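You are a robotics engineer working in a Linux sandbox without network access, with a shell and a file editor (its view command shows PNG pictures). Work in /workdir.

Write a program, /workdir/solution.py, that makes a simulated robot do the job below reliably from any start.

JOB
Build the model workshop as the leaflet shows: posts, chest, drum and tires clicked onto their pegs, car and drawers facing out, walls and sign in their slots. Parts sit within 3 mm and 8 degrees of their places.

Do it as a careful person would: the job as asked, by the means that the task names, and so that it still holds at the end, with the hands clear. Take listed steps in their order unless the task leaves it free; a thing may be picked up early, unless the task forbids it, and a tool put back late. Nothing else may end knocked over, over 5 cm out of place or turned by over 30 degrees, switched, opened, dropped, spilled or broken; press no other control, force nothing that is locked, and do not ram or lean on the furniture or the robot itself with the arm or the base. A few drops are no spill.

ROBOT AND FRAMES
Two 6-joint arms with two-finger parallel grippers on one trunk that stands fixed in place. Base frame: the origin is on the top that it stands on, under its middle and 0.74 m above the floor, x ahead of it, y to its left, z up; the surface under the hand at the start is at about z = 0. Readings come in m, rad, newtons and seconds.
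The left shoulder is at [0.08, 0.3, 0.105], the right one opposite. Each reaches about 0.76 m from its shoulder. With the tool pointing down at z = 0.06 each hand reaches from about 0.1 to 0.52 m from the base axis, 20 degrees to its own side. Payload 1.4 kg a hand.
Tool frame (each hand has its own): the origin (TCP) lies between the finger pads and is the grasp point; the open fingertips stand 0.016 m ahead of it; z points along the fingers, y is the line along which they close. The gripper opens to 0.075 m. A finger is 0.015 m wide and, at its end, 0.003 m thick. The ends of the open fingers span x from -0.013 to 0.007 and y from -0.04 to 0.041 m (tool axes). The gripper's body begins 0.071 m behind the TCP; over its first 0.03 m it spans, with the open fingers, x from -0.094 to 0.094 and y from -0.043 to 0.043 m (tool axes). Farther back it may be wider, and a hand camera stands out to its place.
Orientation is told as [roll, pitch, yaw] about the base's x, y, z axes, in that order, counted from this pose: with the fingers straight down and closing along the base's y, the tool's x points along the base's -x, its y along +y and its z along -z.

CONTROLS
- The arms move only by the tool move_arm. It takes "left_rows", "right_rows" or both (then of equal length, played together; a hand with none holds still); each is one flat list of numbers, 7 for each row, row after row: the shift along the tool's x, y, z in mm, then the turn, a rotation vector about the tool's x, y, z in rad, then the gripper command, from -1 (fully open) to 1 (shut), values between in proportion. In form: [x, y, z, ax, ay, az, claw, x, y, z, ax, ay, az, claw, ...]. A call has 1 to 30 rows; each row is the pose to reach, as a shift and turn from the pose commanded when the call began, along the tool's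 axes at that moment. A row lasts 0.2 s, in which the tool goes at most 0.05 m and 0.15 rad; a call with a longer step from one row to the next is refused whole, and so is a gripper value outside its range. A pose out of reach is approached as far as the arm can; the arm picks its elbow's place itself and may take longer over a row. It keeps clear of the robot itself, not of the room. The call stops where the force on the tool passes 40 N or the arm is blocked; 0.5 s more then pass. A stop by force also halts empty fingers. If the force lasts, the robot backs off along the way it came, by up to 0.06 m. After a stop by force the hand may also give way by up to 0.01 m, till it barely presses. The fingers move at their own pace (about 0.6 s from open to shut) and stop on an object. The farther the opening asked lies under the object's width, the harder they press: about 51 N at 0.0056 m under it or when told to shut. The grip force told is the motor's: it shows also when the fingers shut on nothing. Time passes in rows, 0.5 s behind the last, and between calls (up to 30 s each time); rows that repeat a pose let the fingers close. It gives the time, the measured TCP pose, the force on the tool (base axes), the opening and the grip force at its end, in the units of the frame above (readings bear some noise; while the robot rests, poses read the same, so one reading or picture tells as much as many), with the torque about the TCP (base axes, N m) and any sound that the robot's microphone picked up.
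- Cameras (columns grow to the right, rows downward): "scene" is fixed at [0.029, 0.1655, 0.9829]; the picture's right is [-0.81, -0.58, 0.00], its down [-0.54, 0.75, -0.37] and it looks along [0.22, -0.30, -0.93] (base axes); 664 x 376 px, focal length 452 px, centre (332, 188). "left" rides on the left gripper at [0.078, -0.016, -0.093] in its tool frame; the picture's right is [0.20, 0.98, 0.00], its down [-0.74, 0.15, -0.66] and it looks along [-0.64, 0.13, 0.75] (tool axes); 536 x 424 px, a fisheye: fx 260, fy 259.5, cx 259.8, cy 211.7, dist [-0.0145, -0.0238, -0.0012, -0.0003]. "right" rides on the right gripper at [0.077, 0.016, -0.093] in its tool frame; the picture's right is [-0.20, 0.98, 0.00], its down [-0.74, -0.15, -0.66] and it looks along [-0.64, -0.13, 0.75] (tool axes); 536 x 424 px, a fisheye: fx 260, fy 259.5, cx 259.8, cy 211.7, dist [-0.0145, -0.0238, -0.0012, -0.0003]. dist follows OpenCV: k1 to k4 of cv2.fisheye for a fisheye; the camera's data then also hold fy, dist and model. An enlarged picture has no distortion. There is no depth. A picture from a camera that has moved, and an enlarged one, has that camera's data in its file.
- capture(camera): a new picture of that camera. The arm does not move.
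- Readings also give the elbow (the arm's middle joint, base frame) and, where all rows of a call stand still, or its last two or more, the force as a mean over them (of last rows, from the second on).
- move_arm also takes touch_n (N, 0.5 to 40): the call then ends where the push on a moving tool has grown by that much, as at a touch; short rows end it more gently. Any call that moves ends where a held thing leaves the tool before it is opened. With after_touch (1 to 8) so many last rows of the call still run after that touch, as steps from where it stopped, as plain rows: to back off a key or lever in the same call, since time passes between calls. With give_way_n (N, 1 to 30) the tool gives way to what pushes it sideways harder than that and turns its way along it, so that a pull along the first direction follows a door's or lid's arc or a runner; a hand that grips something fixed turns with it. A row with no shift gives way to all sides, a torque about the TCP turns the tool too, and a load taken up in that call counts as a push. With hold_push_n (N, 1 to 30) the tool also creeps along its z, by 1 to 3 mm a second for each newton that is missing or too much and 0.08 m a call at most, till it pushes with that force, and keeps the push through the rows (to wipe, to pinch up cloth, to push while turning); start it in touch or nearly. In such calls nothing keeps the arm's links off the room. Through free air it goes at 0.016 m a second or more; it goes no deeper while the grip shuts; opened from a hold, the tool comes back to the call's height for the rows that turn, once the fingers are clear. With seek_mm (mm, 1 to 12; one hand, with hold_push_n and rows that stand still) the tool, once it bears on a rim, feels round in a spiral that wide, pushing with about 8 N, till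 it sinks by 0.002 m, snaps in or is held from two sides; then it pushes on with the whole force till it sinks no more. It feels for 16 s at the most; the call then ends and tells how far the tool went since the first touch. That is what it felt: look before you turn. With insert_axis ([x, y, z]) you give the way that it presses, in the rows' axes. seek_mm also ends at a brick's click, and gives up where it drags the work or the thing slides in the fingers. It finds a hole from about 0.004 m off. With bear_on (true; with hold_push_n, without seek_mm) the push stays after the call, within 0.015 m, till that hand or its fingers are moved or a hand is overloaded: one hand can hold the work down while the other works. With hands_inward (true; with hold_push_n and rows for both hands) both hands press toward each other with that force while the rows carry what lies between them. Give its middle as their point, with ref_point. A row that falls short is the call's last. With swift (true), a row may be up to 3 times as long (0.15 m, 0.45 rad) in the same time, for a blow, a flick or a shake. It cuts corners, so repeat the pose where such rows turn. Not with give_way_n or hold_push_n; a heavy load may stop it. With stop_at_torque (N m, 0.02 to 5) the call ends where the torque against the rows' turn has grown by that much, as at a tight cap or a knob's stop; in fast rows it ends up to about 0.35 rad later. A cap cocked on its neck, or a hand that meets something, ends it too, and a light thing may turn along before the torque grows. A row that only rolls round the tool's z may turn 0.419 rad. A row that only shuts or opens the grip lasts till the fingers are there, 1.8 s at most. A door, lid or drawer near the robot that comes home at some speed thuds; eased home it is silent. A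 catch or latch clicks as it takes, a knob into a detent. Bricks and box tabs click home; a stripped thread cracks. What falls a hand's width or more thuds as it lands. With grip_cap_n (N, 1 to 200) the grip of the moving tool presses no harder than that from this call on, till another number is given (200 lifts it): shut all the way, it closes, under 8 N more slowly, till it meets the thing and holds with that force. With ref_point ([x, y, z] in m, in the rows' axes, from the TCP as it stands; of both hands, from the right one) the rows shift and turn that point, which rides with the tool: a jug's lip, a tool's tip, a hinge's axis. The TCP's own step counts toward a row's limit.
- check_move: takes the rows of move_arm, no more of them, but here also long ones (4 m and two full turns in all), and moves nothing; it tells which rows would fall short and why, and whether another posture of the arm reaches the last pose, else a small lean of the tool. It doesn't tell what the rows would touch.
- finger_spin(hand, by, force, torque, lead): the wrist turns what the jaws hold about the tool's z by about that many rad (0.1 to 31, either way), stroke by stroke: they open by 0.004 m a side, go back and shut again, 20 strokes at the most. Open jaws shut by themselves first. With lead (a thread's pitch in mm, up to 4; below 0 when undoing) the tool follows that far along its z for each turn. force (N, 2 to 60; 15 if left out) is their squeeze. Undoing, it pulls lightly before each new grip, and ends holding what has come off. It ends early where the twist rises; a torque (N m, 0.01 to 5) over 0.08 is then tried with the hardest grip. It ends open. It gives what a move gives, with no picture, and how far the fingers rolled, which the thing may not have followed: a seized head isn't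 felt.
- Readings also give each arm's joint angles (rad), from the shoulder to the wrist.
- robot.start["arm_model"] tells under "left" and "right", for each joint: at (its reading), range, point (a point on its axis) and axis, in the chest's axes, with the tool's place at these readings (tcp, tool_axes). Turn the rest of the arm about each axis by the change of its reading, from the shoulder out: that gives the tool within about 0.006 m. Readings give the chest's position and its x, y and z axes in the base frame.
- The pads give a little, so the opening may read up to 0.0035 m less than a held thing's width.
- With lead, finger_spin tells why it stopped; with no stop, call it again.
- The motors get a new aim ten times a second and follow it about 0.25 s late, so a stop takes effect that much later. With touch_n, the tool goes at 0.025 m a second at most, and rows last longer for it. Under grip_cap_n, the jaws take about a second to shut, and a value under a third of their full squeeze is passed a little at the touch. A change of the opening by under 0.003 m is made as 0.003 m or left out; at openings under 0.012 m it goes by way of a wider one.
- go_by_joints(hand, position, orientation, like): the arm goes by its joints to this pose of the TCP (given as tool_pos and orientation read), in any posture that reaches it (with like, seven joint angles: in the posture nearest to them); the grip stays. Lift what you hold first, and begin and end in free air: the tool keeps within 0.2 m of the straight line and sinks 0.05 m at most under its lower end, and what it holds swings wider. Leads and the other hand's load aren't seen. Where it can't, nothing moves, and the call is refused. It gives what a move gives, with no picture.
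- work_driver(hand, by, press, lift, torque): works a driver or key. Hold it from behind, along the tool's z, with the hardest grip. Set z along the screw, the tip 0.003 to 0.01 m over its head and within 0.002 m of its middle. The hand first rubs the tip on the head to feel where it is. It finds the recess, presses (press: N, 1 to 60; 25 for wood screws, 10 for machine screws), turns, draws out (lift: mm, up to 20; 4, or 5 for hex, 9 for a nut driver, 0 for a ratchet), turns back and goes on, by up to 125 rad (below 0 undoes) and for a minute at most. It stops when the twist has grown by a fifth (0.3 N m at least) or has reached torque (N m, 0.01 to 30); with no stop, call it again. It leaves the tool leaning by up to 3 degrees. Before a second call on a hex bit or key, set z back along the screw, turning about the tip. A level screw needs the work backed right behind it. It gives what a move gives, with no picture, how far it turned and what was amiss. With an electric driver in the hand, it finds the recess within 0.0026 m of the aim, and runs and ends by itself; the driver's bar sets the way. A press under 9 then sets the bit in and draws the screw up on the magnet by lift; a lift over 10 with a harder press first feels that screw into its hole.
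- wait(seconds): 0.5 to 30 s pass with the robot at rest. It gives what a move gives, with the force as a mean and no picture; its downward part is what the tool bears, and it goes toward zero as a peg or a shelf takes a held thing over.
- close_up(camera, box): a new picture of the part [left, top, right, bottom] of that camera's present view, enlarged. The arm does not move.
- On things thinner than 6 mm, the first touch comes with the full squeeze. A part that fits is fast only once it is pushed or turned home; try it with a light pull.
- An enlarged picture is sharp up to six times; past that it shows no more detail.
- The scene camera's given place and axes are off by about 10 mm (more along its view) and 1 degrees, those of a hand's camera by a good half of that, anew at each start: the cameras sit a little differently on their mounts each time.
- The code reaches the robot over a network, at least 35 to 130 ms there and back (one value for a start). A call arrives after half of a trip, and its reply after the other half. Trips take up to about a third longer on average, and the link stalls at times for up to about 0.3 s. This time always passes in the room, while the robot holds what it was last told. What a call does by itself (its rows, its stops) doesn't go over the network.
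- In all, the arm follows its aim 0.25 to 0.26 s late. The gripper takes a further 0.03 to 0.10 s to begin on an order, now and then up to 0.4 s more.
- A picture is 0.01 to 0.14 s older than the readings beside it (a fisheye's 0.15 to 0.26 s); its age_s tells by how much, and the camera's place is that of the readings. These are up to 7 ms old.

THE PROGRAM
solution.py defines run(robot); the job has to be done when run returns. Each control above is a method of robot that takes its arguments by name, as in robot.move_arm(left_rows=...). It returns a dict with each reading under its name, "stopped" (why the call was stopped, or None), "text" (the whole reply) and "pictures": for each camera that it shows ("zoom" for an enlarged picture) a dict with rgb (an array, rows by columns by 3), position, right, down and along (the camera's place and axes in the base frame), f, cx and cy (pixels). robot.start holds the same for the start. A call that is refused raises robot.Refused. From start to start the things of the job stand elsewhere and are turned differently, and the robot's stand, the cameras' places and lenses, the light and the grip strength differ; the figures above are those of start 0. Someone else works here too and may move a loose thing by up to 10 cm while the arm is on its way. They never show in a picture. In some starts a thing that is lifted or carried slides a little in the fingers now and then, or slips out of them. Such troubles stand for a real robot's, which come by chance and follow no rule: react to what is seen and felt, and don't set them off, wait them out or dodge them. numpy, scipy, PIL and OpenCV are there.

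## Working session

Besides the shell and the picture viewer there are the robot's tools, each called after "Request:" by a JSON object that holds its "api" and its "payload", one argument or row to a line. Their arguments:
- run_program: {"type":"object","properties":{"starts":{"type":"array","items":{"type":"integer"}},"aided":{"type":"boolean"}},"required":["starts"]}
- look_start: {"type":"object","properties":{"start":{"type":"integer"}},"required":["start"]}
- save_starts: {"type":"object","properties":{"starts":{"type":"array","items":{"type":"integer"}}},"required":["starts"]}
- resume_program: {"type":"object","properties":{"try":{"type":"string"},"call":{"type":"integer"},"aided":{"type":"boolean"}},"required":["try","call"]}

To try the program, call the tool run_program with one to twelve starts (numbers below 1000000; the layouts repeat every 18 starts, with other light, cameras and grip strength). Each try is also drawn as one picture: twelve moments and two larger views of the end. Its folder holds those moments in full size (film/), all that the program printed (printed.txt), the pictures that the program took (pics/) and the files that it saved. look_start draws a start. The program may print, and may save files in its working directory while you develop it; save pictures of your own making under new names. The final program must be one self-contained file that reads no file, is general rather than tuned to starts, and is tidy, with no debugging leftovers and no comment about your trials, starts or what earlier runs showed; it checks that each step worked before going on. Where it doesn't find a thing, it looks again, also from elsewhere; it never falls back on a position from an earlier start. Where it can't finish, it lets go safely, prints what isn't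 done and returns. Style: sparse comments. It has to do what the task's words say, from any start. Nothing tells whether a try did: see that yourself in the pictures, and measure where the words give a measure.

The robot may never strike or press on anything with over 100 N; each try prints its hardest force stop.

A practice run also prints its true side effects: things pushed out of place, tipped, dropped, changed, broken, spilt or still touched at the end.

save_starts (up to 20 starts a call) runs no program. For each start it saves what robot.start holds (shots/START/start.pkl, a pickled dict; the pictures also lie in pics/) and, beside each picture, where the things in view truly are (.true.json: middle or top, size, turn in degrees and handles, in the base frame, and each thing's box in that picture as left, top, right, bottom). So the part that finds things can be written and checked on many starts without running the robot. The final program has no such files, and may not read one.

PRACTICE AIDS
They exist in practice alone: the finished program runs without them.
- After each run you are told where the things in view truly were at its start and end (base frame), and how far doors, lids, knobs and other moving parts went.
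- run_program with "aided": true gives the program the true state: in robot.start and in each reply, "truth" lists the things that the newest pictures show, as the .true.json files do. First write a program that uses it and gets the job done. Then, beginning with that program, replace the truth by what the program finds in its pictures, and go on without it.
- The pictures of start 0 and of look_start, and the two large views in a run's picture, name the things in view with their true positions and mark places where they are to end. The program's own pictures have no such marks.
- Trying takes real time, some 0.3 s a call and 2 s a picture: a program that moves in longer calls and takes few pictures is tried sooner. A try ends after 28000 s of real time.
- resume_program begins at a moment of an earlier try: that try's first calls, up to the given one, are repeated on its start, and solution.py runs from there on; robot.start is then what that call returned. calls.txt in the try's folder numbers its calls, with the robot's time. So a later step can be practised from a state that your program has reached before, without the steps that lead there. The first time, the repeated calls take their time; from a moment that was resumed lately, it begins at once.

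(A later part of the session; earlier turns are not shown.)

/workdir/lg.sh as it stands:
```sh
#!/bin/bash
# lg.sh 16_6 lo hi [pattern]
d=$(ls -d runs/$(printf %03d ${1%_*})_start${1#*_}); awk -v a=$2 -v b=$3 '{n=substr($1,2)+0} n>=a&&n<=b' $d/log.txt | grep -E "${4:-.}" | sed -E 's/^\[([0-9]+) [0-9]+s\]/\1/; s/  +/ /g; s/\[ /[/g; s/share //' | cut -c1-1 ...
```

```bash
cd /workdir && ./lg.sh 28_76 680 815 | cut -c1-260 | head -120
```

```text
680 look side wall 0.98 n 619 [-0.19 -0.24 0.44 -0.02 0.1 -0.07]
680 inspected side wall 0.5 0.1 [0.25 -0.17 0.44 -0.1 -0.02 -0.07]
683 slab 0.88 n 323 [0.71 1.83 1.27 -0.17 -0.77 0.21]
684 look car 0.57 n 551 [0.47 0.44 -0.64 0.21 0.07 0.32]
684 inspected car 0.9 0.4 [-0.48 0.43 -0.65 -0.09 0.21 0.31]
684 ==== sign left seat 2.5 (0, 28) (0, 28) tilt 12
687 look sign 0.82 n 170 [-0.41 -0.33 -1.7 -0.63 0.12 0.36]
688 slab 0.95 n 163 [-0.32 -0.99 -0.71 -0.34 0.73 -0.13]
692 shut 4.1 [0.39 -0.47 -0.4 0.15 -0.07 -0.02]
694 STOP stopped in row 5 (left hand): the held thing left the tool; the commanded pose is now the 
694 TROUBLE the sign slipped out of the hand
696 none sign 0.00 n 0 [0.402 0.165 0.03 ]
698 spots sign []
714 spots sign [[0.515, 0.183, 0.014]]
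717 first sign 0.79 n 150 [-78, -75, -74, 11]
719 more sign 0.53 n 109 [15]
721 more sign 0.55 n 106 [-79]
721 identified sign -79 [0.407 0.113 0.031] [0.021 -0.035 0.999] [-0.997 0.08 0.021]
723 first sign 0.29 n 51 [-95, -89, -85, -3]
725 more sign 0.34 n 54 [-78]
725 identified sign -78 [0.476 0.176 0.016] [0.002 0.019 1. ] [0.99 0.144 0.002]
741 spots sign [[0.315, 0.188, 0.014]]
744 first sign 0.31 n 35 [-86, -79, -78, -2]
746 more sign 0.32 n 35 [-89]
746 identified sign -89 [0.384 0.145 0.015] [-0.016 0.003 1. ] [-0.884 0.467 -0.016]
761 spots sign [[0.32, 0.19, 0.014]]
764 first sign 0.65 n 92 [-50, -26, -4, 68]
764 identified sign 68 [0.408 0.178 0.016] [-0.006 1. 0.022] [0.998 -0.064 -0.006]
764 ==== no plan sign
764 ==== stuck sign
767 slab 0.97 n 359 [-0.45 0.44 -0.67 -0.21 0.56 0.09]
768 look long wall 0.93 n 529 [0.25 -0.4 -1.82 0.22 0.34 -0.06]
768 inspected long wall 2.0 0.4 [0.38 0.28 -1.82 -0.36 0.19 -0.06]
770 slab 0.99 n 568 [0.6 -2.36 -1.4 -0.42 -0. -0.17]
771 look side wall 0.85 n 494 [-0.61 -0.18 -0.19 0.49 0.35 0.17]
771 inspected side wall 0.6 0.6 [0.23 -0.59 -0.19 -0.39 0.46 0.17]
774 slab 0.99 n 530 [-1.05 -0.84 0.54 0.72 0.2 -0.2 ]
775 look side wall 0.90 n 358 [-0.19 0.19 -0.52 0.18 0.25 -0.06]
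775 inspected side wall 0.5 0.3 [-0.17 -0.2 -0.53 -0.27 0.15 -0.06]
778 slab 0.85 n 354 [0.71 2.93 1.28 -0.09 -0.62 0.35]
779 look car 0.75 n 554 [0.26 0.28 -0.05 -1.21 0.28 0.37]
779 inspected car 0.7 1.3 [-0.3 0.23 -0.05 -0.18 -1.22 0.38]
781 slab 0.94 n 430 [1.95 -2.17 -2.27 -0.08 0.9 -0.39]
782 look long wall 0.93 n 383 [-0.12 0.19 1.66 -0.13 -0.29 -0. ]
782 inspected long wall 1.7 0.3 [-0.18 -0.15 1.66 0.3 -0.1 -0. ]
784 slab 0.98 n 450 [-0.19 -0.15 0.89 -0.71 -0.3 0. ]
785 look side wall 0.91 n 461 [-0.5 0.13 -0.13 0.81 0.13 0.2 ]
785 inspected side wall 0.6 0.8 [-0.09 -0.51 -0.13 -0.2 0.8 0.2 ]
788 slab 0.95 n 610 [-2.34 -0.24 0.19 0.96 -0.08 0.1 ]
789 look side wall 0.93 n 607 [-0.42 -0.08 0.27 0.07 0.33 -0.03]
789 inspected side wall 0.4 0.3 [0.11 -0.41 0.27 -0.34 0.04 -0.03]
792 slab 0.97 n 631 [1.29 2.16 0.37 -0.08 -0.37 0.2 ]
793 look car 0.72 n 523 [0.27 0.53 0.17 -0.81 -0.09 0.31]
793 inspected car 0.8 0.9 [-0.55 0.23 0.16 0.15 -0.8 0.32]
793 ==== stuck sign
795 slab 0.98 n 470 [0.72 -0.97 0.04 -0.03 0.22 -0.15]
796 look long wall 0.92 n 366 [0.11 -0.36 -0.7 -0.07 0.28 -0.03]
796 inspected long wall 0.8 0.3 [0.35 0.14 -0.7 -0.28 -0.1 -0.03]
798 slab 0.98 n 481 [-0.69 0.08 -1.16 -0.68 0.25 0.06]
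799 look side wall 0.94 n 441 [-0.49 0.16 0.4 0.49 0.13 0.19]
799 inspected side wall 0.6 0.5 [-0.12 -0.5 0.4 -0.17 0.47 0.19]
802 slab 0.96 n 570 [-1.24 -1.79 1.64 1.13 -0.44 -0.03]
803 look side wall 0.97 n 382 [0.11 -0.64 -2. -0.34 0.71 -0.13]
803 inspected side wall 2.1 0.8 [0.65 0.16 -1.99 -0.68 -0.4 -0.14]
805 slab 0.83 n 287 [0.41 2.53 -0.1 -0.34 0.98 0.31]
806 look side wall 0.98 n 770 [-0.19 -0.4 -0.04 0.01 -0.09 0.02]
806 inspected side wall 0.5 0.1 [0.42 -0.16 -0.04 0.09 0.01 0.02]
809 slab 0.94 n 486 [-0.45 0.63 0.07 -0.08 -0.96 -0.13]
810 look car 0.62 n 553 [1.06 1.2 -0.7 0.34 -0.1 0.83]
810 inspected car 1.7 0.9 [-1.28 0.96 -0.71 0.07 0.35 0.82]
812 slab 0.96 n 369 [0.21 -0.85 -0.87 -0.15 0.6 -0.05]
813 look car 0.77 n 624 [0.62 0.57 1.18 0.38 0.02 0.55]
813 inspected car 1.2 0.8 [-0.62 0.57 1.19 -0.05 0.38 0.55]
814 real 2846
```

```bash
cd /workdir && cat src/i_find.py
```

```text
# ---------------------------------------------------------------- finding the parts

SURVEY = np.array([(0.36, 0.26), (0.32, 0.38), (0.22, 0.15), (0.22, -0.06), (0.42, -0.04), (0.42, -0.3), (0.24, -0.3)])
RACK_SHAPE = Shape([box(70, (-157, 22), (0, 15.5))])
# All that a wall may hide as it leans in its slot.
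SWAYS = {kind: Shape([Solid(np.vstack(kind.shape.points @ about(0, [-5 * DEG, 5 * DEG])) / MM)]) for kind in WALLS}


def apart(kind, A, B):
    """The distance and the angle between two poses of a part, given its symmetry."""
    traces = ((A @ kind.turns)[:, :3, :3] * B[:3, :3]).sum((1, 2))
    angle = np.arccos(np.clip((traces.max() - 1) / 2 if kind.order else A[:3, 2] @ B[:3, 2], -1, 1))
    return norm(apply(A, kind.shape.centre) - apply(B, kind.shape.centre)), angle


def guesses(kind, view, spot, level, count=10):
    """Distinct resting poses near the spot whose outline covers the most of the part's colour."""
    cover = cv2.resize(view.cue(kind.colour) - 0.3, None, fx=0.25, fy=0.25, interpolation=cv2.INTER_AREA)
    reach = int((0.01 + 0.25 * kind.shape.radius) * view.f[0] / norm(spot - view.eye) / 4) + 1
    padded, rated = np.pad(cover, reach), []
    painted = [s for s in kind.shape.solids if s.colour == kind.colour] or kind.shape.solids
    for rest in kind.rests:
        for yaw in np.arange(0, 360, 10 if kind.order or abs(rest[2, 2]) < 0.9 else 360) * DEG:
            T, outline = kind.resting(about(2, yaw) @ rest, spot, level), np.zeros_like(cover)
            for s in painted:
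                corners = np.int32(view.project(apply(T, s.points)) * 4 - 8)
                cv2.fillConvexPoly(outline, cv2.convexHull(corners), 1, shift=4)
            _, merit, _, at = cv2.minMaxLoc(cv2.matchTemplate(padded, outline, cv2.TM_CCORR))
            middle = apply(T, kind.shape.centre)
            moved = view.on_level(view.project(middle) + 4 * (np.array(at) - reach), middle[2])
            rated.append((merit, shift(*(moved - middle)) @ T))
    kept = []
    for _, T in sorted(rated, key=lambda r: -r[0]):
        if len(kept) < count and all(apart(kind, T, other)[1] > 40 * DEG for other in kept):
            kept.append(T)
    return kept


def flips(kind, T):
    """The other ways in which the part could lie with much the same outline."""
    centre, steady = shift(*kind.shape.centre), kind.levelled(T)[2] @ T[2, :3]
    turned = [T @ centre @ turn(axis * np.pi) @ inv(centre) for axis in np.eye(3)]
    return [F for F in turned if apart(kind, T, F)[1] > 1 and kind.levelled(F)[2] @ F[2, :3] > steady - 0.1]


def in_sight(view, P, screens):
    unhidden = [s.entry(T, view.eye, P - view.eye, grow) > 1 for s, T, grow in screens]
    return np.all([view.shows(view.project(P))] + unhidden, 0)


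def colour_share(kind, T, view, screens):
    """How much of what would be seen of the part has its colour."""
    P = apply(T, np.random.default_rng(0).uniform(kind.shape.lo, kind.shape.hi, (400, 3)))
    seen = in_sight(view, P, screens) & np.isfinite(kind.shape.entry(T, view.eye, P - view.eye))
    return view.read(kind.colour, view.project(P))[seen].sum() / (seen.sum() + 5)


def face_points(view, T, x, z, depth):
    """A grid (mm) on the broad face that is turned to the camera, and how squarely that is seen."""
    eye = apply(inv(T), view.eye)
    x, z = np.meshgrid(x, z)
    return apply(T, np.stack([x, 0 * x - depth, z], -1) * np.sign([-eye[1], -eye[1], 1]) * MM), abs(unit(eye)[1])


def lettering(view, T):
    """Evidence for or against the sign's lettering at this pose."""
    P, square = face_points(view, T, np.arange(-93.25, 91, 0.5), np.arange(27.25, 1.5, -0.5), 2.3)
    face = view.read("any", view.project(P))[..., 0]
    model = cv2.GaussianBlur(cv2.resize(LETTERING, None, fx=3, fy=4, interpolation=cv2.INTER_NEAREST), (0, 0), 1.2)
    thirds = [cv2.matchTemplate(face[:, k:k + 139], model[:, k:k + 115], cv2.TM_CCOEFF_NORMED).max()
              for k in (0, 115, 230)]
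    return 300 * (np.median(thirds) - 0.42) * (square > 0.25)


def drawers(view, T, screens):
    """Evidence against the chest's drawers being on the side where this pose has them."""
    P, square = face_points(view, T, np.arange(-11, 12), np.arange(8.4, 24.4, 0.2), 8)
    clear = in_sight(view, P.reshape(-1, 3), screens).reshape(P.shape[:2]).all(0)
    if square < 0.25 or clear.sum() < 6:
        return 0
    profile = np.median(view.read("any", view.project(P))[:, clear, 1], 1)
    stripes = np.percentile(np.abs(profile - gaussian_filter1d(profile, 5, mode="nearest")), 60)
    return -90 * (ramp(stripes, 0.012, 0.035) if apply(inv(T), view.eye)[1] > 0 else ramp(stripes, 0.008, 0.004))


def end_face(kind, view, T, screens):
    """Evidence against a round part lying this way round: its underside has a hole, and the tires' top a pale hub."""
    eye = apply(inv(T), view.eye)
    z = kind.shape.hi[2] * (eye[2] > 0)
    rings = [apply(T, np.vstack([ring(r * MM, z, n=16) for r in radii])) for radii in ((0.8, 1.6), (5.8, 6.8))]
    if abs(unit(eye - z * EZ)[2]) < 0.5 or not in_sight(view, np.vstack(rings), screens).all():
        return 0
    inner, outer = (np.log(np.median(view.read("hsv", view.project(P))[:, 2]) + 0.03) for P in rings)
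    holed = ramp(inner - outer, *((0.6, 0.2) if kind is TIRES else (-0.05, -0.3)))
    return -60 * max(2 * holed - 1 if z else 1 - 2 * holed, 0)


def bareness(view, T, screens):
    """Evidence against tires at this pose, if the mat's lines run on through their outline."""
    P = apply(T, np.random.default_rng(0).uniform((-5, -5, 3), (5, 5, 19), (1500, 3)) * MM)
    uv = view.project(P)
    lines = (view.read("sooty", uv) - view.read("dark", uv))[in_sight(view, P, screens)]
    return -60 * ramp(np.mean(lines > 0.04), 0.04, 0.1) if len(lines) else 0


def tire_marks(view, uv, pixel):
    """How much each cell of a level grid looks like an evenly dark ring, with a pale hub or without."""
    light = cv2.GaussianBlur(np.log(view.read("hsv", uv)[..., 2] + 0.03), (0, 0), 0.8)

    def around(r):
        return np.sort([np.roll(light, np.int32(np.rint(p[:2])), (0, 1)) for p in ring(r / pixel, 0, n=8)], 0)
    rubber = around(7 * MM)[5:].mean(0)
    dark = ramp(around(0.017)[2:5].mean(0) - rubber, -0.3, 0.25)
    grey = view.read("hsv", uv)[..., 1] < 0.55
    return cv2.dilate(np.float32(dark * (0.25 * dark ** 2 + ramp(light - rubber, 0.05, 0.3)) * grey), disc(9))


def patches(kind, views, screens, blocks):
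    """The places in reach where the views show the part's colour, the most striking first."""
    pixel, size = 1.5 * MM, min(0.55 * kind.shape.radius, 0.025)
    total = count = 0
    if not views:
        return []
    for view in views:
        P, uv, shown = flatten(view, (0.3, -0.06), 0.46, 0.023 if kind is TIRES else 0.014, pixel)
        shown &= (unit(view.eye - P)[..., 2] > 0.5) & (np.abs(P[..., 0] - 0.33) < 0.28)
        cue = (tire_marks(view, uv, pixel) if kind is TIRES else view.read(kind.colour, uv)) * shown
        at = np.nonzero(cue > 0.1)
        D = P[at] - view.eye
        only = {} if kind is SIGN else {DECK.shape: kind.colour}  # a part may lie on the deck
        free = np.all([s.entry(T, view.eye, D, 4 * grow, only.get(s)) > 1.06 for s, T, grow in screens(view)], 0)
        line = view.eye + D[:, None] * np.linspace(0.56, 1.06, 6)[:, None]
        free &= least_gap(line, np.zeros(6), blocks, -1) > 4 * MM if len(D) else True
        cue[at] *= free
        cue *= cue > 0.1
        shown[at] &= free
        total, count = total + cue, count + shown
    cue = np.float32(total / (count + 0.5))
    merit = cv2.GaussianBlur(cue, (0, 0), 0.5 * size / pixel) - cv2.GaussianBlur(cue, (0, 0), 1.5 * size / pixel)
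    tops = np.nonzero((merit == cv2.dilate(merit, np.ones((21, 21), np.uint8))) & (merit > 0.02))
    spots = []
    for p in P[tops][np.argsort(-merit[tops])][:6]:
        for _ in range(3):
            weight = cue ** 2 * (norm(P - p) < kind.shape.radius)
            p = np.tensordot(weight, P, 2) / weight.sum()
        if all(norm(p - other) > 0.02 for other in spots):
            spots.append(p)
    return spots


def sign_guesses(views):
    """Places and headings of the sign, from pairs of pale end caps with a navy line between them; the best first."""
    pixel, found = 1.5 * MM, []
    for view in views:
        P, uv, shown = flatten(view, view.eye, 0.3, 0.03, pixel)
        pale = np.sqrt(view.read("smooth", uv).min(-1))
        spots = cv2.GaussianBlur(cv2.morphologyEx(pale, cv2.MORPH_TOPHAT, disc(11)), (0, 0), 1.3)
        spots *= cv2.erode(np.uint8(shown), disc(11))
        tops = (spots == cv2.dilate(spots, disc(9))) & (spots > 0.06)
        caps, strength = P[tops], ramp(spots[tops], 0, 0.15)
        for i, j in np.argwhere(np.triu(np.abs(cdist(caps, caps) - 0.238) < 7 * MM)):
            line, across = np.linspace(caps[i], caps[j], 50)[3:-3], unit(np.cross(caps[j] - caps[i], EZ))
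            lines = line + np.array([-20, -2.5, 0, 2.5, 20])[:, None, None] * MM * across
            rgb = view.read("smooth", view.project(lines))
            navy = (rgb[..., 2] - rgb[..., 0]) / (rgb[..., 2] + rgb[..., 0] + 0.1)
            on, beside = navy[1:4].max(0), navy[::4].max(0)
            merit = (ramp(on - beside, 0, 0.08) * ramp(on, -0.1, 0)).mean() * min(strength[i], strength[j])
            found.append((merit, pose(about(2, heading(caps[j] - caps[i])), line.mean(0))))
    kept = []
    for merit, T in sorted(found, key=lambda f: -f[0]):
        if merit > 0.3 and all(norm(T[:3, 3] - other[:3, 3]) > 0.015 for other in kept):
            kept.append(T)
    return kept[:2]


def wall_guesses(kind, views, screens, level, last, reach):
    """Poses around the last known one, upright, leaning or flat, that cover the bricks which are not another wall's."""
    rng, centre, covers, n = np.random.default_rng(0), shift(*kind.shape.centre), [], 30000
    for view in views:
        uv = np.stack(np.meshgrid(*[np.arange(1.5, size, 3) for size in view.size]), -1)
        free = in_sight(view, view.eye + view.rays(uv.reshape(-1, 2)), screens(view)).reshape(uv.shape[:2])
        covers.append(np.pad(cv2.GaussianBlur((view.read("brick", uv) - 0.35) * free, (0, 0), 0.8), 1))

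    def merit(T, stride=1):
        P, total = apply_all(T, BRICKS[kind][::stride]), np.zeros(len(T))
        for view, cover in zip(views, covers):
            u, v = np.clip(np.int32(view.project(P) / 3 + 1), 0, np.array(cover.shape[::-1]) - 1).T
            sight = view.eye - P.mean(1)
            total += cover[v, u].mean(0) * np.abs((sight * T[:, :3, 1]).sum(1)) * 0.06 / norm(sight) ** 3
        return total

    d = rng.normal(size=(3, n)) * rng.uniform(0.1, 1, n)
    P, R = last[:3, 3] + reach * d.T, about(2, heading(last[:, 0]) + 6 * reach * d[2])
    T = kind.resting(R @ about(0, rng.uniform(-1.7, 1.7, n)), P, level(P) - rng.uniform(0, 0.01, n))
    T = T[np.argsort(-merit(T, 2))[:60]]
    for step in np.geomspace(0.8, 0.1, 14):
        d = rng.normal(size=(6, len(T), 24)) * step * (np.arange(24) > 0)
        R = about(0, 0.3 * d[0]) @ about(1, 0.03 * d[1]) @ about(2, 0.1 * d[2])
        tried = T[:, None] @ centre @ pose(R, 0.012 * np.moveaxis(d[3:], 0, -1)) @ inv(centre)
        T = tried[np.arange(len(T)), merit(tried.reshape(-1, 4, 4)).reshape(len(T), -1).argmax(1)]
    merits, kept = merit(T), []
    LOG("bricks", np.sort(merits)[::-10])
    for k in np.argsort(-merits):
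        distinct = all(norm(T[k, :3, 3] - other[:3, 3]) > 8 * MM for other in kept)
        if distinct and merits[k] > max(0.7 * merits.max(), 0.03):
            kept.append(T[k])
    return kept[:4]


def rack_guess(view):
    """The place of the long wall, from the pale tops of the two side walls beside it."""
    pixel = 1.5 * MM
    P, uv, shown = flatten(view, view.on_level(view.c - [0, 70], WALL_TOP), 0.22, WALL_TOP, pixel)
    pale = np.sqrt(view.read("smooth", uv).min(-1))
    ridge = np.clip(pale - np.maximum(np.roll(pale, 4, 0), np.roll(pale, -4, 0)), -0.05, 0.12) * shown
    x, y = np.meshgrid(*[np.arange(-52, 53) * pixel] * 2)
    found = []
    for yaw in np.arange(-30, 31, 1.5) * DEG:
        along, across = x * np.cos(yaw) + y * np.sin(yaw), y * np.cos(yaw) - x * np.sin(yaw)
        lines = (np.abs(along) < 0.068) * ramp(np.abs(np.abs(across) - 0.0225), 4 * MM, MM)
        merit = cv2.filter2D(np.float32(ridge), -1, np.float32(lines))
        at = np.unravel_index(merit.argmax(), merit.shape)
        found.append((merit[at], pose(about(2, yaw), P[at] * [1, 1, 0]) @ shift(0, 0.0675, 0)))
    return max(found, key=lambda f: f[0])[1]


def finger_marks(opening):
    line = np.array([(6.5, 23, -48), (6.5, 14.4, -28), (6.5, 6.7, -8), (6.3, 2.9, 16), (6.3, 0.1, 16), (-5.1, 0.1, 16),
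                     (-27.8, 0.1, -13)]) * MM + [0, opening / 2, 0]
    marks = []
    for s in BOTH:
        P = line * [1, s, 1]
        marks += [(a, b, away, unit(0.6 * EX - EZ), "dark", 1.0)
                  for a, b, away in zip(P, P[1:], [s * EY] * 3 + [EZ, EZ, unit(EZ - EX)])]
    return Shape([box(1, 1, (-300, -299))], marks)


class Finder(Cell):
    def known(self, thing=None):
        others = [t for t in self.things if t not in (thing, self.slab) and not t.astray]
        swaying = [t for t in others if t.kind in WALLS and t.parent is thing is self.slab]
        shapes = [(SWAYS[t.kind] if t in swaying else t.kind.shape, t.T, MM) for t in others]
        return shapes + ([] if self.rack is None else [(RACK_SHAPE, self.rack, 0)])

    def screens(self, view, thing):
        other = self.other(view.arm)
        return hand_screens(view) + hand_shapes(other.T, other.width, 3 * MM) + self.known(thing)

    def refit(self, kind, T, cov, view, thing=None, mm=4, mean=None, starts=()):
        """Fits a part that is about this many mm off in the picture."""
        mean, screens = T if mean is None else mean, self.screens(view, thing)
        pixels = MM * view.scale(kind.shape, T)
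        reach = [r for r in (3 * pixels, 1.2 * pixels) if r > 9] + [8, 4]
        starts = [T, *starts] + sweep(kind.shape, T, cov, view, screens, 2.5 * mm * pixels)
        return likeliest([fit(kind.shape, start, cov, [view], screens, reach, mean) for start in starts], mean, cov)

    def fit_resting(self, kind, T, view, thing=None, mm=4):
        middle, mean = apply(T, kind.shape.centre), self.grounded(kind, T)
        uneven = not self.even(middle, kind.shape.radius, kind)
        tilt = (3.5 if kind is POST and mean[2, 2] < 0.5 else 1.0) + uneven * 0.08 / kind.shape.radius
        cov = about_point(spread((mm, mm, 1.5 + uneven), (tilt, tilt, mm if kind in PLATES else 2 * mm)), mean, middle)
        return self.refit(kind, mean, cov, view, thing, mm)

    def fit_wall(self, kind, T, view, thing=None, mm=4):
        cov = about_point(spread((2.5, 1.5, 2), (3, 1.5, 1)), T, T[:3, 3], T[:3, :3]) * (mm / 2) ** 2
        fits = [self.refit(kind, T @ turn(EX * lean * DEG), cov, view, thing, mm, T) for lean in (0, -5, 5)]
        return likeliest(fits, T, cov)

    def judge(self, kind, T, view):
        """Fits a resting part, and counts the look of its faces toward the evidence."""
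        found, screens = (self.fit_wall if kind in WALLS else self.fit_resting)(kind, T, view), self.screens(view, None)
        if kind is SIGN:
            found.evidence = 0.15 * found.evidence + lettering(view, found.T)
        elif kind is CHEST:
            found.evidence += drawers(view, found.T, screens)
        elif kind is TIRES:
            found.evidence += bareness(view, found.T, screens)
        if kind in (DRUM, TIRES):
            found.evidence += end_face(kind, view, found.T, screens)
        return found

    def zoom(self, arm, middle, size):
        return arm.view(middle + np.vstack([np.eye(3), -np.eye(3)]) * size)

    def visit(self, target, distance, cost, arm=None, owner=None):
        """Brings a camera to the cheapest free view of the target, and returns its arm.

        cost takes the directions from the target."""
        arm = arm or self.arms[int(target[1] < 0.08)]
        for arm in (arm, self.other(arm)):
            self.park(self.other(arm))
            if not arm.held and arm.gaps(arm.q[None], OPEN)[0] > 0.012:
                arm.opening = OPEN
            Q = arm.vantages(target, distance, lambda E, Q: cost(unit(E[:, :3, 3] - target)) + 0.05 * arm.effort(Q),
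                             3, 0.018, owner)
            if arm.reach_any(Q):
                return arm
        return None

    def survey(self, places, slant=0.0):
        """Wide views of these places from above, each aslant from another side."""
        views, first = [], self.rng.uniform(0, 2 * np.pi)
        for k, xy in enumerate(places):
            way = about(2, first + 0.4 * np.pi * k) @ unit(EZ + 1.25 * slant * EX)
            arm = self.visit(np.r_[xy, 0.04], (0.24, 0.31), lambda d: -3 * d @ way)
            if arm:
                views.append(arm.view())
        return views

    def sight_slab(self, arm):
        """Adds the slab, as seen from where the arm is, to the calibration."""
        known = self.calibration.slab
        view = arm.view(None if known is None else apply(known, SLAB.shape.points))
        found = Fit(None)
        if known is not None:
            doubt = self.calibration.doubt(arm, arm.q[None])[0] + spread(3, 0.5)
            found = fit(SLAB.shape, known, doubt, [view], hand_screens(view, 5 * MM), (30, 15, 5, 3))
        if found.share < 0.7:
            view = view if known is None else arm.view()
            found = self.seek_slab(view)
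        if found.share < 0.7 or found.count < 100:
            return False
        self.calibration.add_slab(view, found)
        return True

    def calibrate(self, arm, count):
        """Looks at the slab from the poses that tell most about the arm."""
        self.park(self.other(arm))
        cal, seen = self.calibration, 0

        def overhead(E, Q):
            return self.rng.random(len(Q)) * attempt * 0.1 + norm(E[:, :2, 3] - middle[:2])

        def telling(E, Q):
            low, stale = unit(E[:, :3, 3] - cal.slab[:3, 3])[:, 2] < 0.6, arm.effort(Q) < 0.3
            return 0.8 * arm.effort(Q) + 20 * low - np.linalg.slogdet(cal.doubt(arm, Q))[1] + 20 * stale
        for attempt in range(count + 8):
            if cal.slab is None:
                middle = np.array([0.3, 0.02, 0]) + min(attempt, 2) * self.rng.uniform(-0.04, 0.04, 3) * [1, 1, 0]
                Q = arm.vantages(middle, (0.25, 0.32), overhead)
            else:
                Q = arm.vantages(cal.slab[:3, 3], (0.17, 0.33), telling)
            if len(Q):
                arm.travel(Q[0])
                seen += self.sight_slab(arm)
            if seen == count:
                return
        if seen < 3:
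            raise Trouble("the slab was not found")

    def sight_fingers(self, arm):
        """Ties the camera to the fingertips, seen against the slab."""
        arm.opening = OPEN
        self.park(self.other(arm))
        middle, over = apply(self.slab.T, [0 * EZ, 0.045 * EZ])
        for q in arm.vantages(middle, (0.15, 0.19), lambda E, Q: norm(arm.forward(Q)[:, :3, 3] - over), 3, 0.012):
            arm.travel(q)
            view = arm.view(apply(arm.T, [[0, -0.06, -0.02], [0, 0.06, -0.02], [0, 0, 0.03]]))
            view.T = arm.mount
            found = fit(finger_marks(view.width), np.eye(4), spread(3, 0.6), [view], (), (30, 15, 6, 3))
            SHOW(view, found, "fingers", dd(delta(np.eye(4), found.T)))
            if found.share > 0.7:
                return self.calibration.add_fingers(arm, inv(found.T) @ arm.mount)

    def fit_slab(self, view):
        T = self.slab.T
        mean = pose(about(2, heading(T[:, 0])), (*T[:2, 3], SLAB_TOP))
        starts = [mean @ shift(x, 0, 0) for x in np.linspace(-STRIPE, STRIPE, 7) * MM]  # the stripes look alike
        found = self.refit(SLAB, T, spread((3, 3, 2), (0.5, 0.5, 1.5)), view, self.slab, 6, mean, starts)
        SHOW(view, found, "slab", dd(delta(T, found.T)))
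        return found

    def check_slab(self, arm, near=None):
        """Renews the slab's pose from where the arm is, if it can; it looks closely at the place `near`."""
        whole = apply(self.slab.T, SLAB.shape.points)
        close = [] if near is None else [near + np.vstack([np.eye(3), -np.eye(3)]) * 0.075]
        fits = []
        for points in close + [whole, None]:
            fits.append(self.fit_slab(arm.view(points)))
            if fits[-1].count > 90 and fits[-1].share > (0.5 if points is None else 0.65):
                self.slab.put(fits[-1].T)
                return True
        found = max(fits, key=lambda f: f.evidence)
        if found.evidence > 10 and norm(found.T[:3, 3] - self.slab.T[:3, 3]) < 3 * MM:
            self.slab.put(found.T)
            return True
        return False

    def watch_slab(self, arm, place):
        """Before the hand goes down near the slab, makes sure that it is not plainly somewhere else."""
        if self.slab.blocks()[0].gap(place) < 0.1 and self.fit_slab(arm.view()).evidence < -70:
            self.lose(self.slab)

    def find_slab(self):
        for slant in (0, 0.2, 0.3, 0.4):
            for view in self.survey([self.slab.T[:2, 3] + self.rng.normal(size=2) * 0.15 * slant], slant):
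                found = self.fit_slab(view)
                if found.share < 0.7:
                    found = max(found, self.seek_slab(view), key=lambda f: f.evidence)
                if found.share > 0.55 and found.count > 100:
                    self.slab.astray = False
                    return self.slab.put(found.T)
        raise Trouble("the slab was not found")

    def seek_slab(self, view):
        """Looks for the slab all over the view; what stands on it goes with it."""
        fits = []
        for T in slab_guesses(view):
            riders = [(t.kind.shape, T @ t.local, 2 * MM) for t in self.things if t.parent and t.parent is self.slab]
            screens = hand_screens(view, 5 * MM) + riders
            fits.append(fit(SLAB.shape, T, spread((12, 12, 10), 3), [view], screens, (30, 20, 10, 5, 3)))
        return max(fits, key=lambda f: f.share * (f.count > 100))

    def first_fits(self, kind, spot, starts, view):
        starts = list(starts) + (guesses(kind, view, spot, self.level(spot, kind)) if kind.colour else [])
        if kind is TIRES:
            starts.append(kind.resting(UPRIGHT, spot, self.level(spot)))
        fits = [self.judge(kind, T, view) for T in starts]
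        if kind not in (TIRES, *PLATES):
            fits = [f for f in fits if colour_share(kind, f.T, view, self.screens(view, None)) > 0.15]
        return fits if any(f.share > 0.35 for f in fits) else []

    def identify(self, kind, spot, starts=(), looks=1):
        """How a part near the spot lies, from as many views as it takes to tell; None if it is not there."""
        size, distance = kind.shape.radius + 0.012, (0.2, 0.28) if kind in PLATES else (0.14, 0.22)
        arm, seen, fits = None, [], []

        def first_cost(d):
            novel = cdist(d, seen).min(1) if seen else 0
            if kind in PLATES:
                return 3 * np.abs(d[:, 2] - 0.75) - sum(np.abs(d @ T[:3, 1]) for T in starts[:1]) - novel
            return 2 * np.abs(d[:, 2] - (0.85 if kind is CHEST else 1)) - novel
        while not fits:
            arm = len(seen) < looks and self.visit(spot, distance if kind in PLATES else (0.18, 0.25), first_cost, arm)
            if not arm:
                return None
            view = self.zoom(arm, spot, size)
            seen.append(unit(view.eye - spot))
            fits = self.first_fits(kind, spot, starts, view)
            SHOW(view, Fit(None), "none " + kind.name, spot) if not fits else None
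        fits += [self.judge(kind, T, view) for T in flips(kind, max(fits, key=lambda f: f.evidence).T)]
        SHOW(view, max(fits, key=lambda f: f.evidence), "first " + kind.name, sorted(round(f.evidence) for f in fits)[-4:])
        expected = [] if kind in PLATES else starts[:1]
        rivals = [[f.evidence + 15 * any(apart(kind, f.T, T)[1] < 0.3 for T in expected), f.T] for f in fits]
        for _ in range(4):
            rivals.sort(key=lambda r: -r[0])
            lead, T = rivals[0]
            rivals = rivals[:1] + [r for r in rivals if r[0] > lead - 40 and apart(kind, r[1], T)[1] > 0.5]
            if len(rivals) == 1 and lead > 25 or lead < -20:
                break
            middle = apply(T, kind.shape.centre)
            telling = T[:3, 1 if kind in PLATES or kind is CHEST and T[2, 2] > 0.5 else 2]

            def cost(d):
                return 4 * np.maximum(0.6 - d[:, 2], 0) - cdist(d, seen).min(1) - 0.5 * np.abs(d @ telling)
            arm = self.visit(middle, distance, cost, arm)
            if arm is None:
                break
            view = self.zoom(arm, middle, size)
            seen.append(unit(view.eye - middle))
            for rival in rivals[::-1]:
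                found = self.judge(kind, rival[1], view)
                rival[:] = rival[0] + found.evidence, found.T if found.share > 0.45 else rival[1]
            SHOW(view, found, "more " + kind.name, [round(r[0]) for r in rivals])
        lead, T = max(rivals, key=lambda r: r[0])
        LOG("identified", kind.name, round(lead), apply(T, kind.shape.centre), T[2, :3], T[:3, 0])
        return T if lead > 25 else None

    def find_rack(self, views):
        """Adds the rack, with the furniture that stands by it, if the views show its walls."""
        def fits(view):
            W = rack_guess(view)
            walls = [(kind, W @ slot) for kind, slot in zip(RACKED[:3], RACK_SLOTS)]
            return [fit(kind.shape, T, spread((5, 3, 2), (1, 0.5, 1.5)), [view],
                        hand_screens(view) + [(k.shape, F, MM) for k, F in walls if F is not T] + [(RACK_SHAPE, W, 0)],
                        (10, 6, 3)) for kind, T in walls]
        found = max(map(fits, views), key=lambda walls: sum(f.evidence for f in walls), default=[])
        LOG("rack", [(round(f.share, 2), round(f.count), f.T[:3, 3]) for f in found])
        if sum(f.evidence for f in found) < 40:
            return False
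        places = [f.T @ inv(slot) for f, slot in zip(found, RACK_SLOTS)]
        middle, way = np.median([T[:3, 3] for T in places], 0), np.median([T[:3, 0] for T in places], 0)
        self.rack = pose(about(2, heading(way)), middle * [1, 1, 0])
        self.fixed = furniture(self.rack)
        return True

    def leads(self, thing, views, tried):
        """The spots at which the views suggest looking for a part, each with the poses that it may have there."""
        kind = thing.kind
        if kind in WALLS:
            walls = [(t.kind.shape, t.T, 2 * MM) for t in self.things if t.kind in WALLS and not t.astray]
            last, reach = self.rack if thing.local is None else thing.T, 0.08 + 0.06 * len(tried)
            starts = wall_guesses(kind, views, lambda v: hand_screens(v, 4 * MM) + walls, self.level, last, reach)
            return [(apply(T, kind.shape.centre), starts) for T in starts[:1]]
        blocks = STANDS + self.fixed[1 if kind is SIGN else 0:]  # the sign may be in the rack
        spots = patches(kind, views, lambda v: hand_screens(v) + self.known(), blocks)
        LOG("spots", kind.name, np.round(spots, 3).tolist())
        signs = [(T[:3, 3] - 0.012 * EZ, [T @ pose(R) for R in (UPRIGHT, ON_FACE, ON_BACK)])
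                 for T in sign_guesses(views if kind is SIGN else [])]
        return signs + [(p, []) for p in spots if sum(norm(p - other) < 0.015 for other in tried) < 2][:4]

    def find(self, thing, views=()):
        """Looks where the part should be, around there, then all over the table. If it is gone, it is struck off."""
        kind, T, tried = thing.kind, None, []
        if thing.local is not None and (views or kind not in WALLS):
            T = self.identify(kind, thing.middle, [thing.T])
        for slant in (0, 0.1, 0.3, 0.5):
            if T is not None:
                break
            if kind in WALLS and slant < 0.2 and thing.local is not None:
                views = self.survey([thing.middle[:2]] * 5, 0.8 - slant)
            elif slant or not views:
                views = self.survey(SURVEY if slant or thing.local is None else [thing.middle[:2]], slant)
            for k, (spot, starts) in enumerate(self.leads(thing, views, tried)):
                if T is None:
                    T = self.identify(kind, spot, starts, 1 if k else 2)
                    tried.append(spot)
        if T is None:
            print(f"a {kind.name} was not found")
            return self.things.remove(thing)
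        thing.put(T)
        thing.astray = False
```

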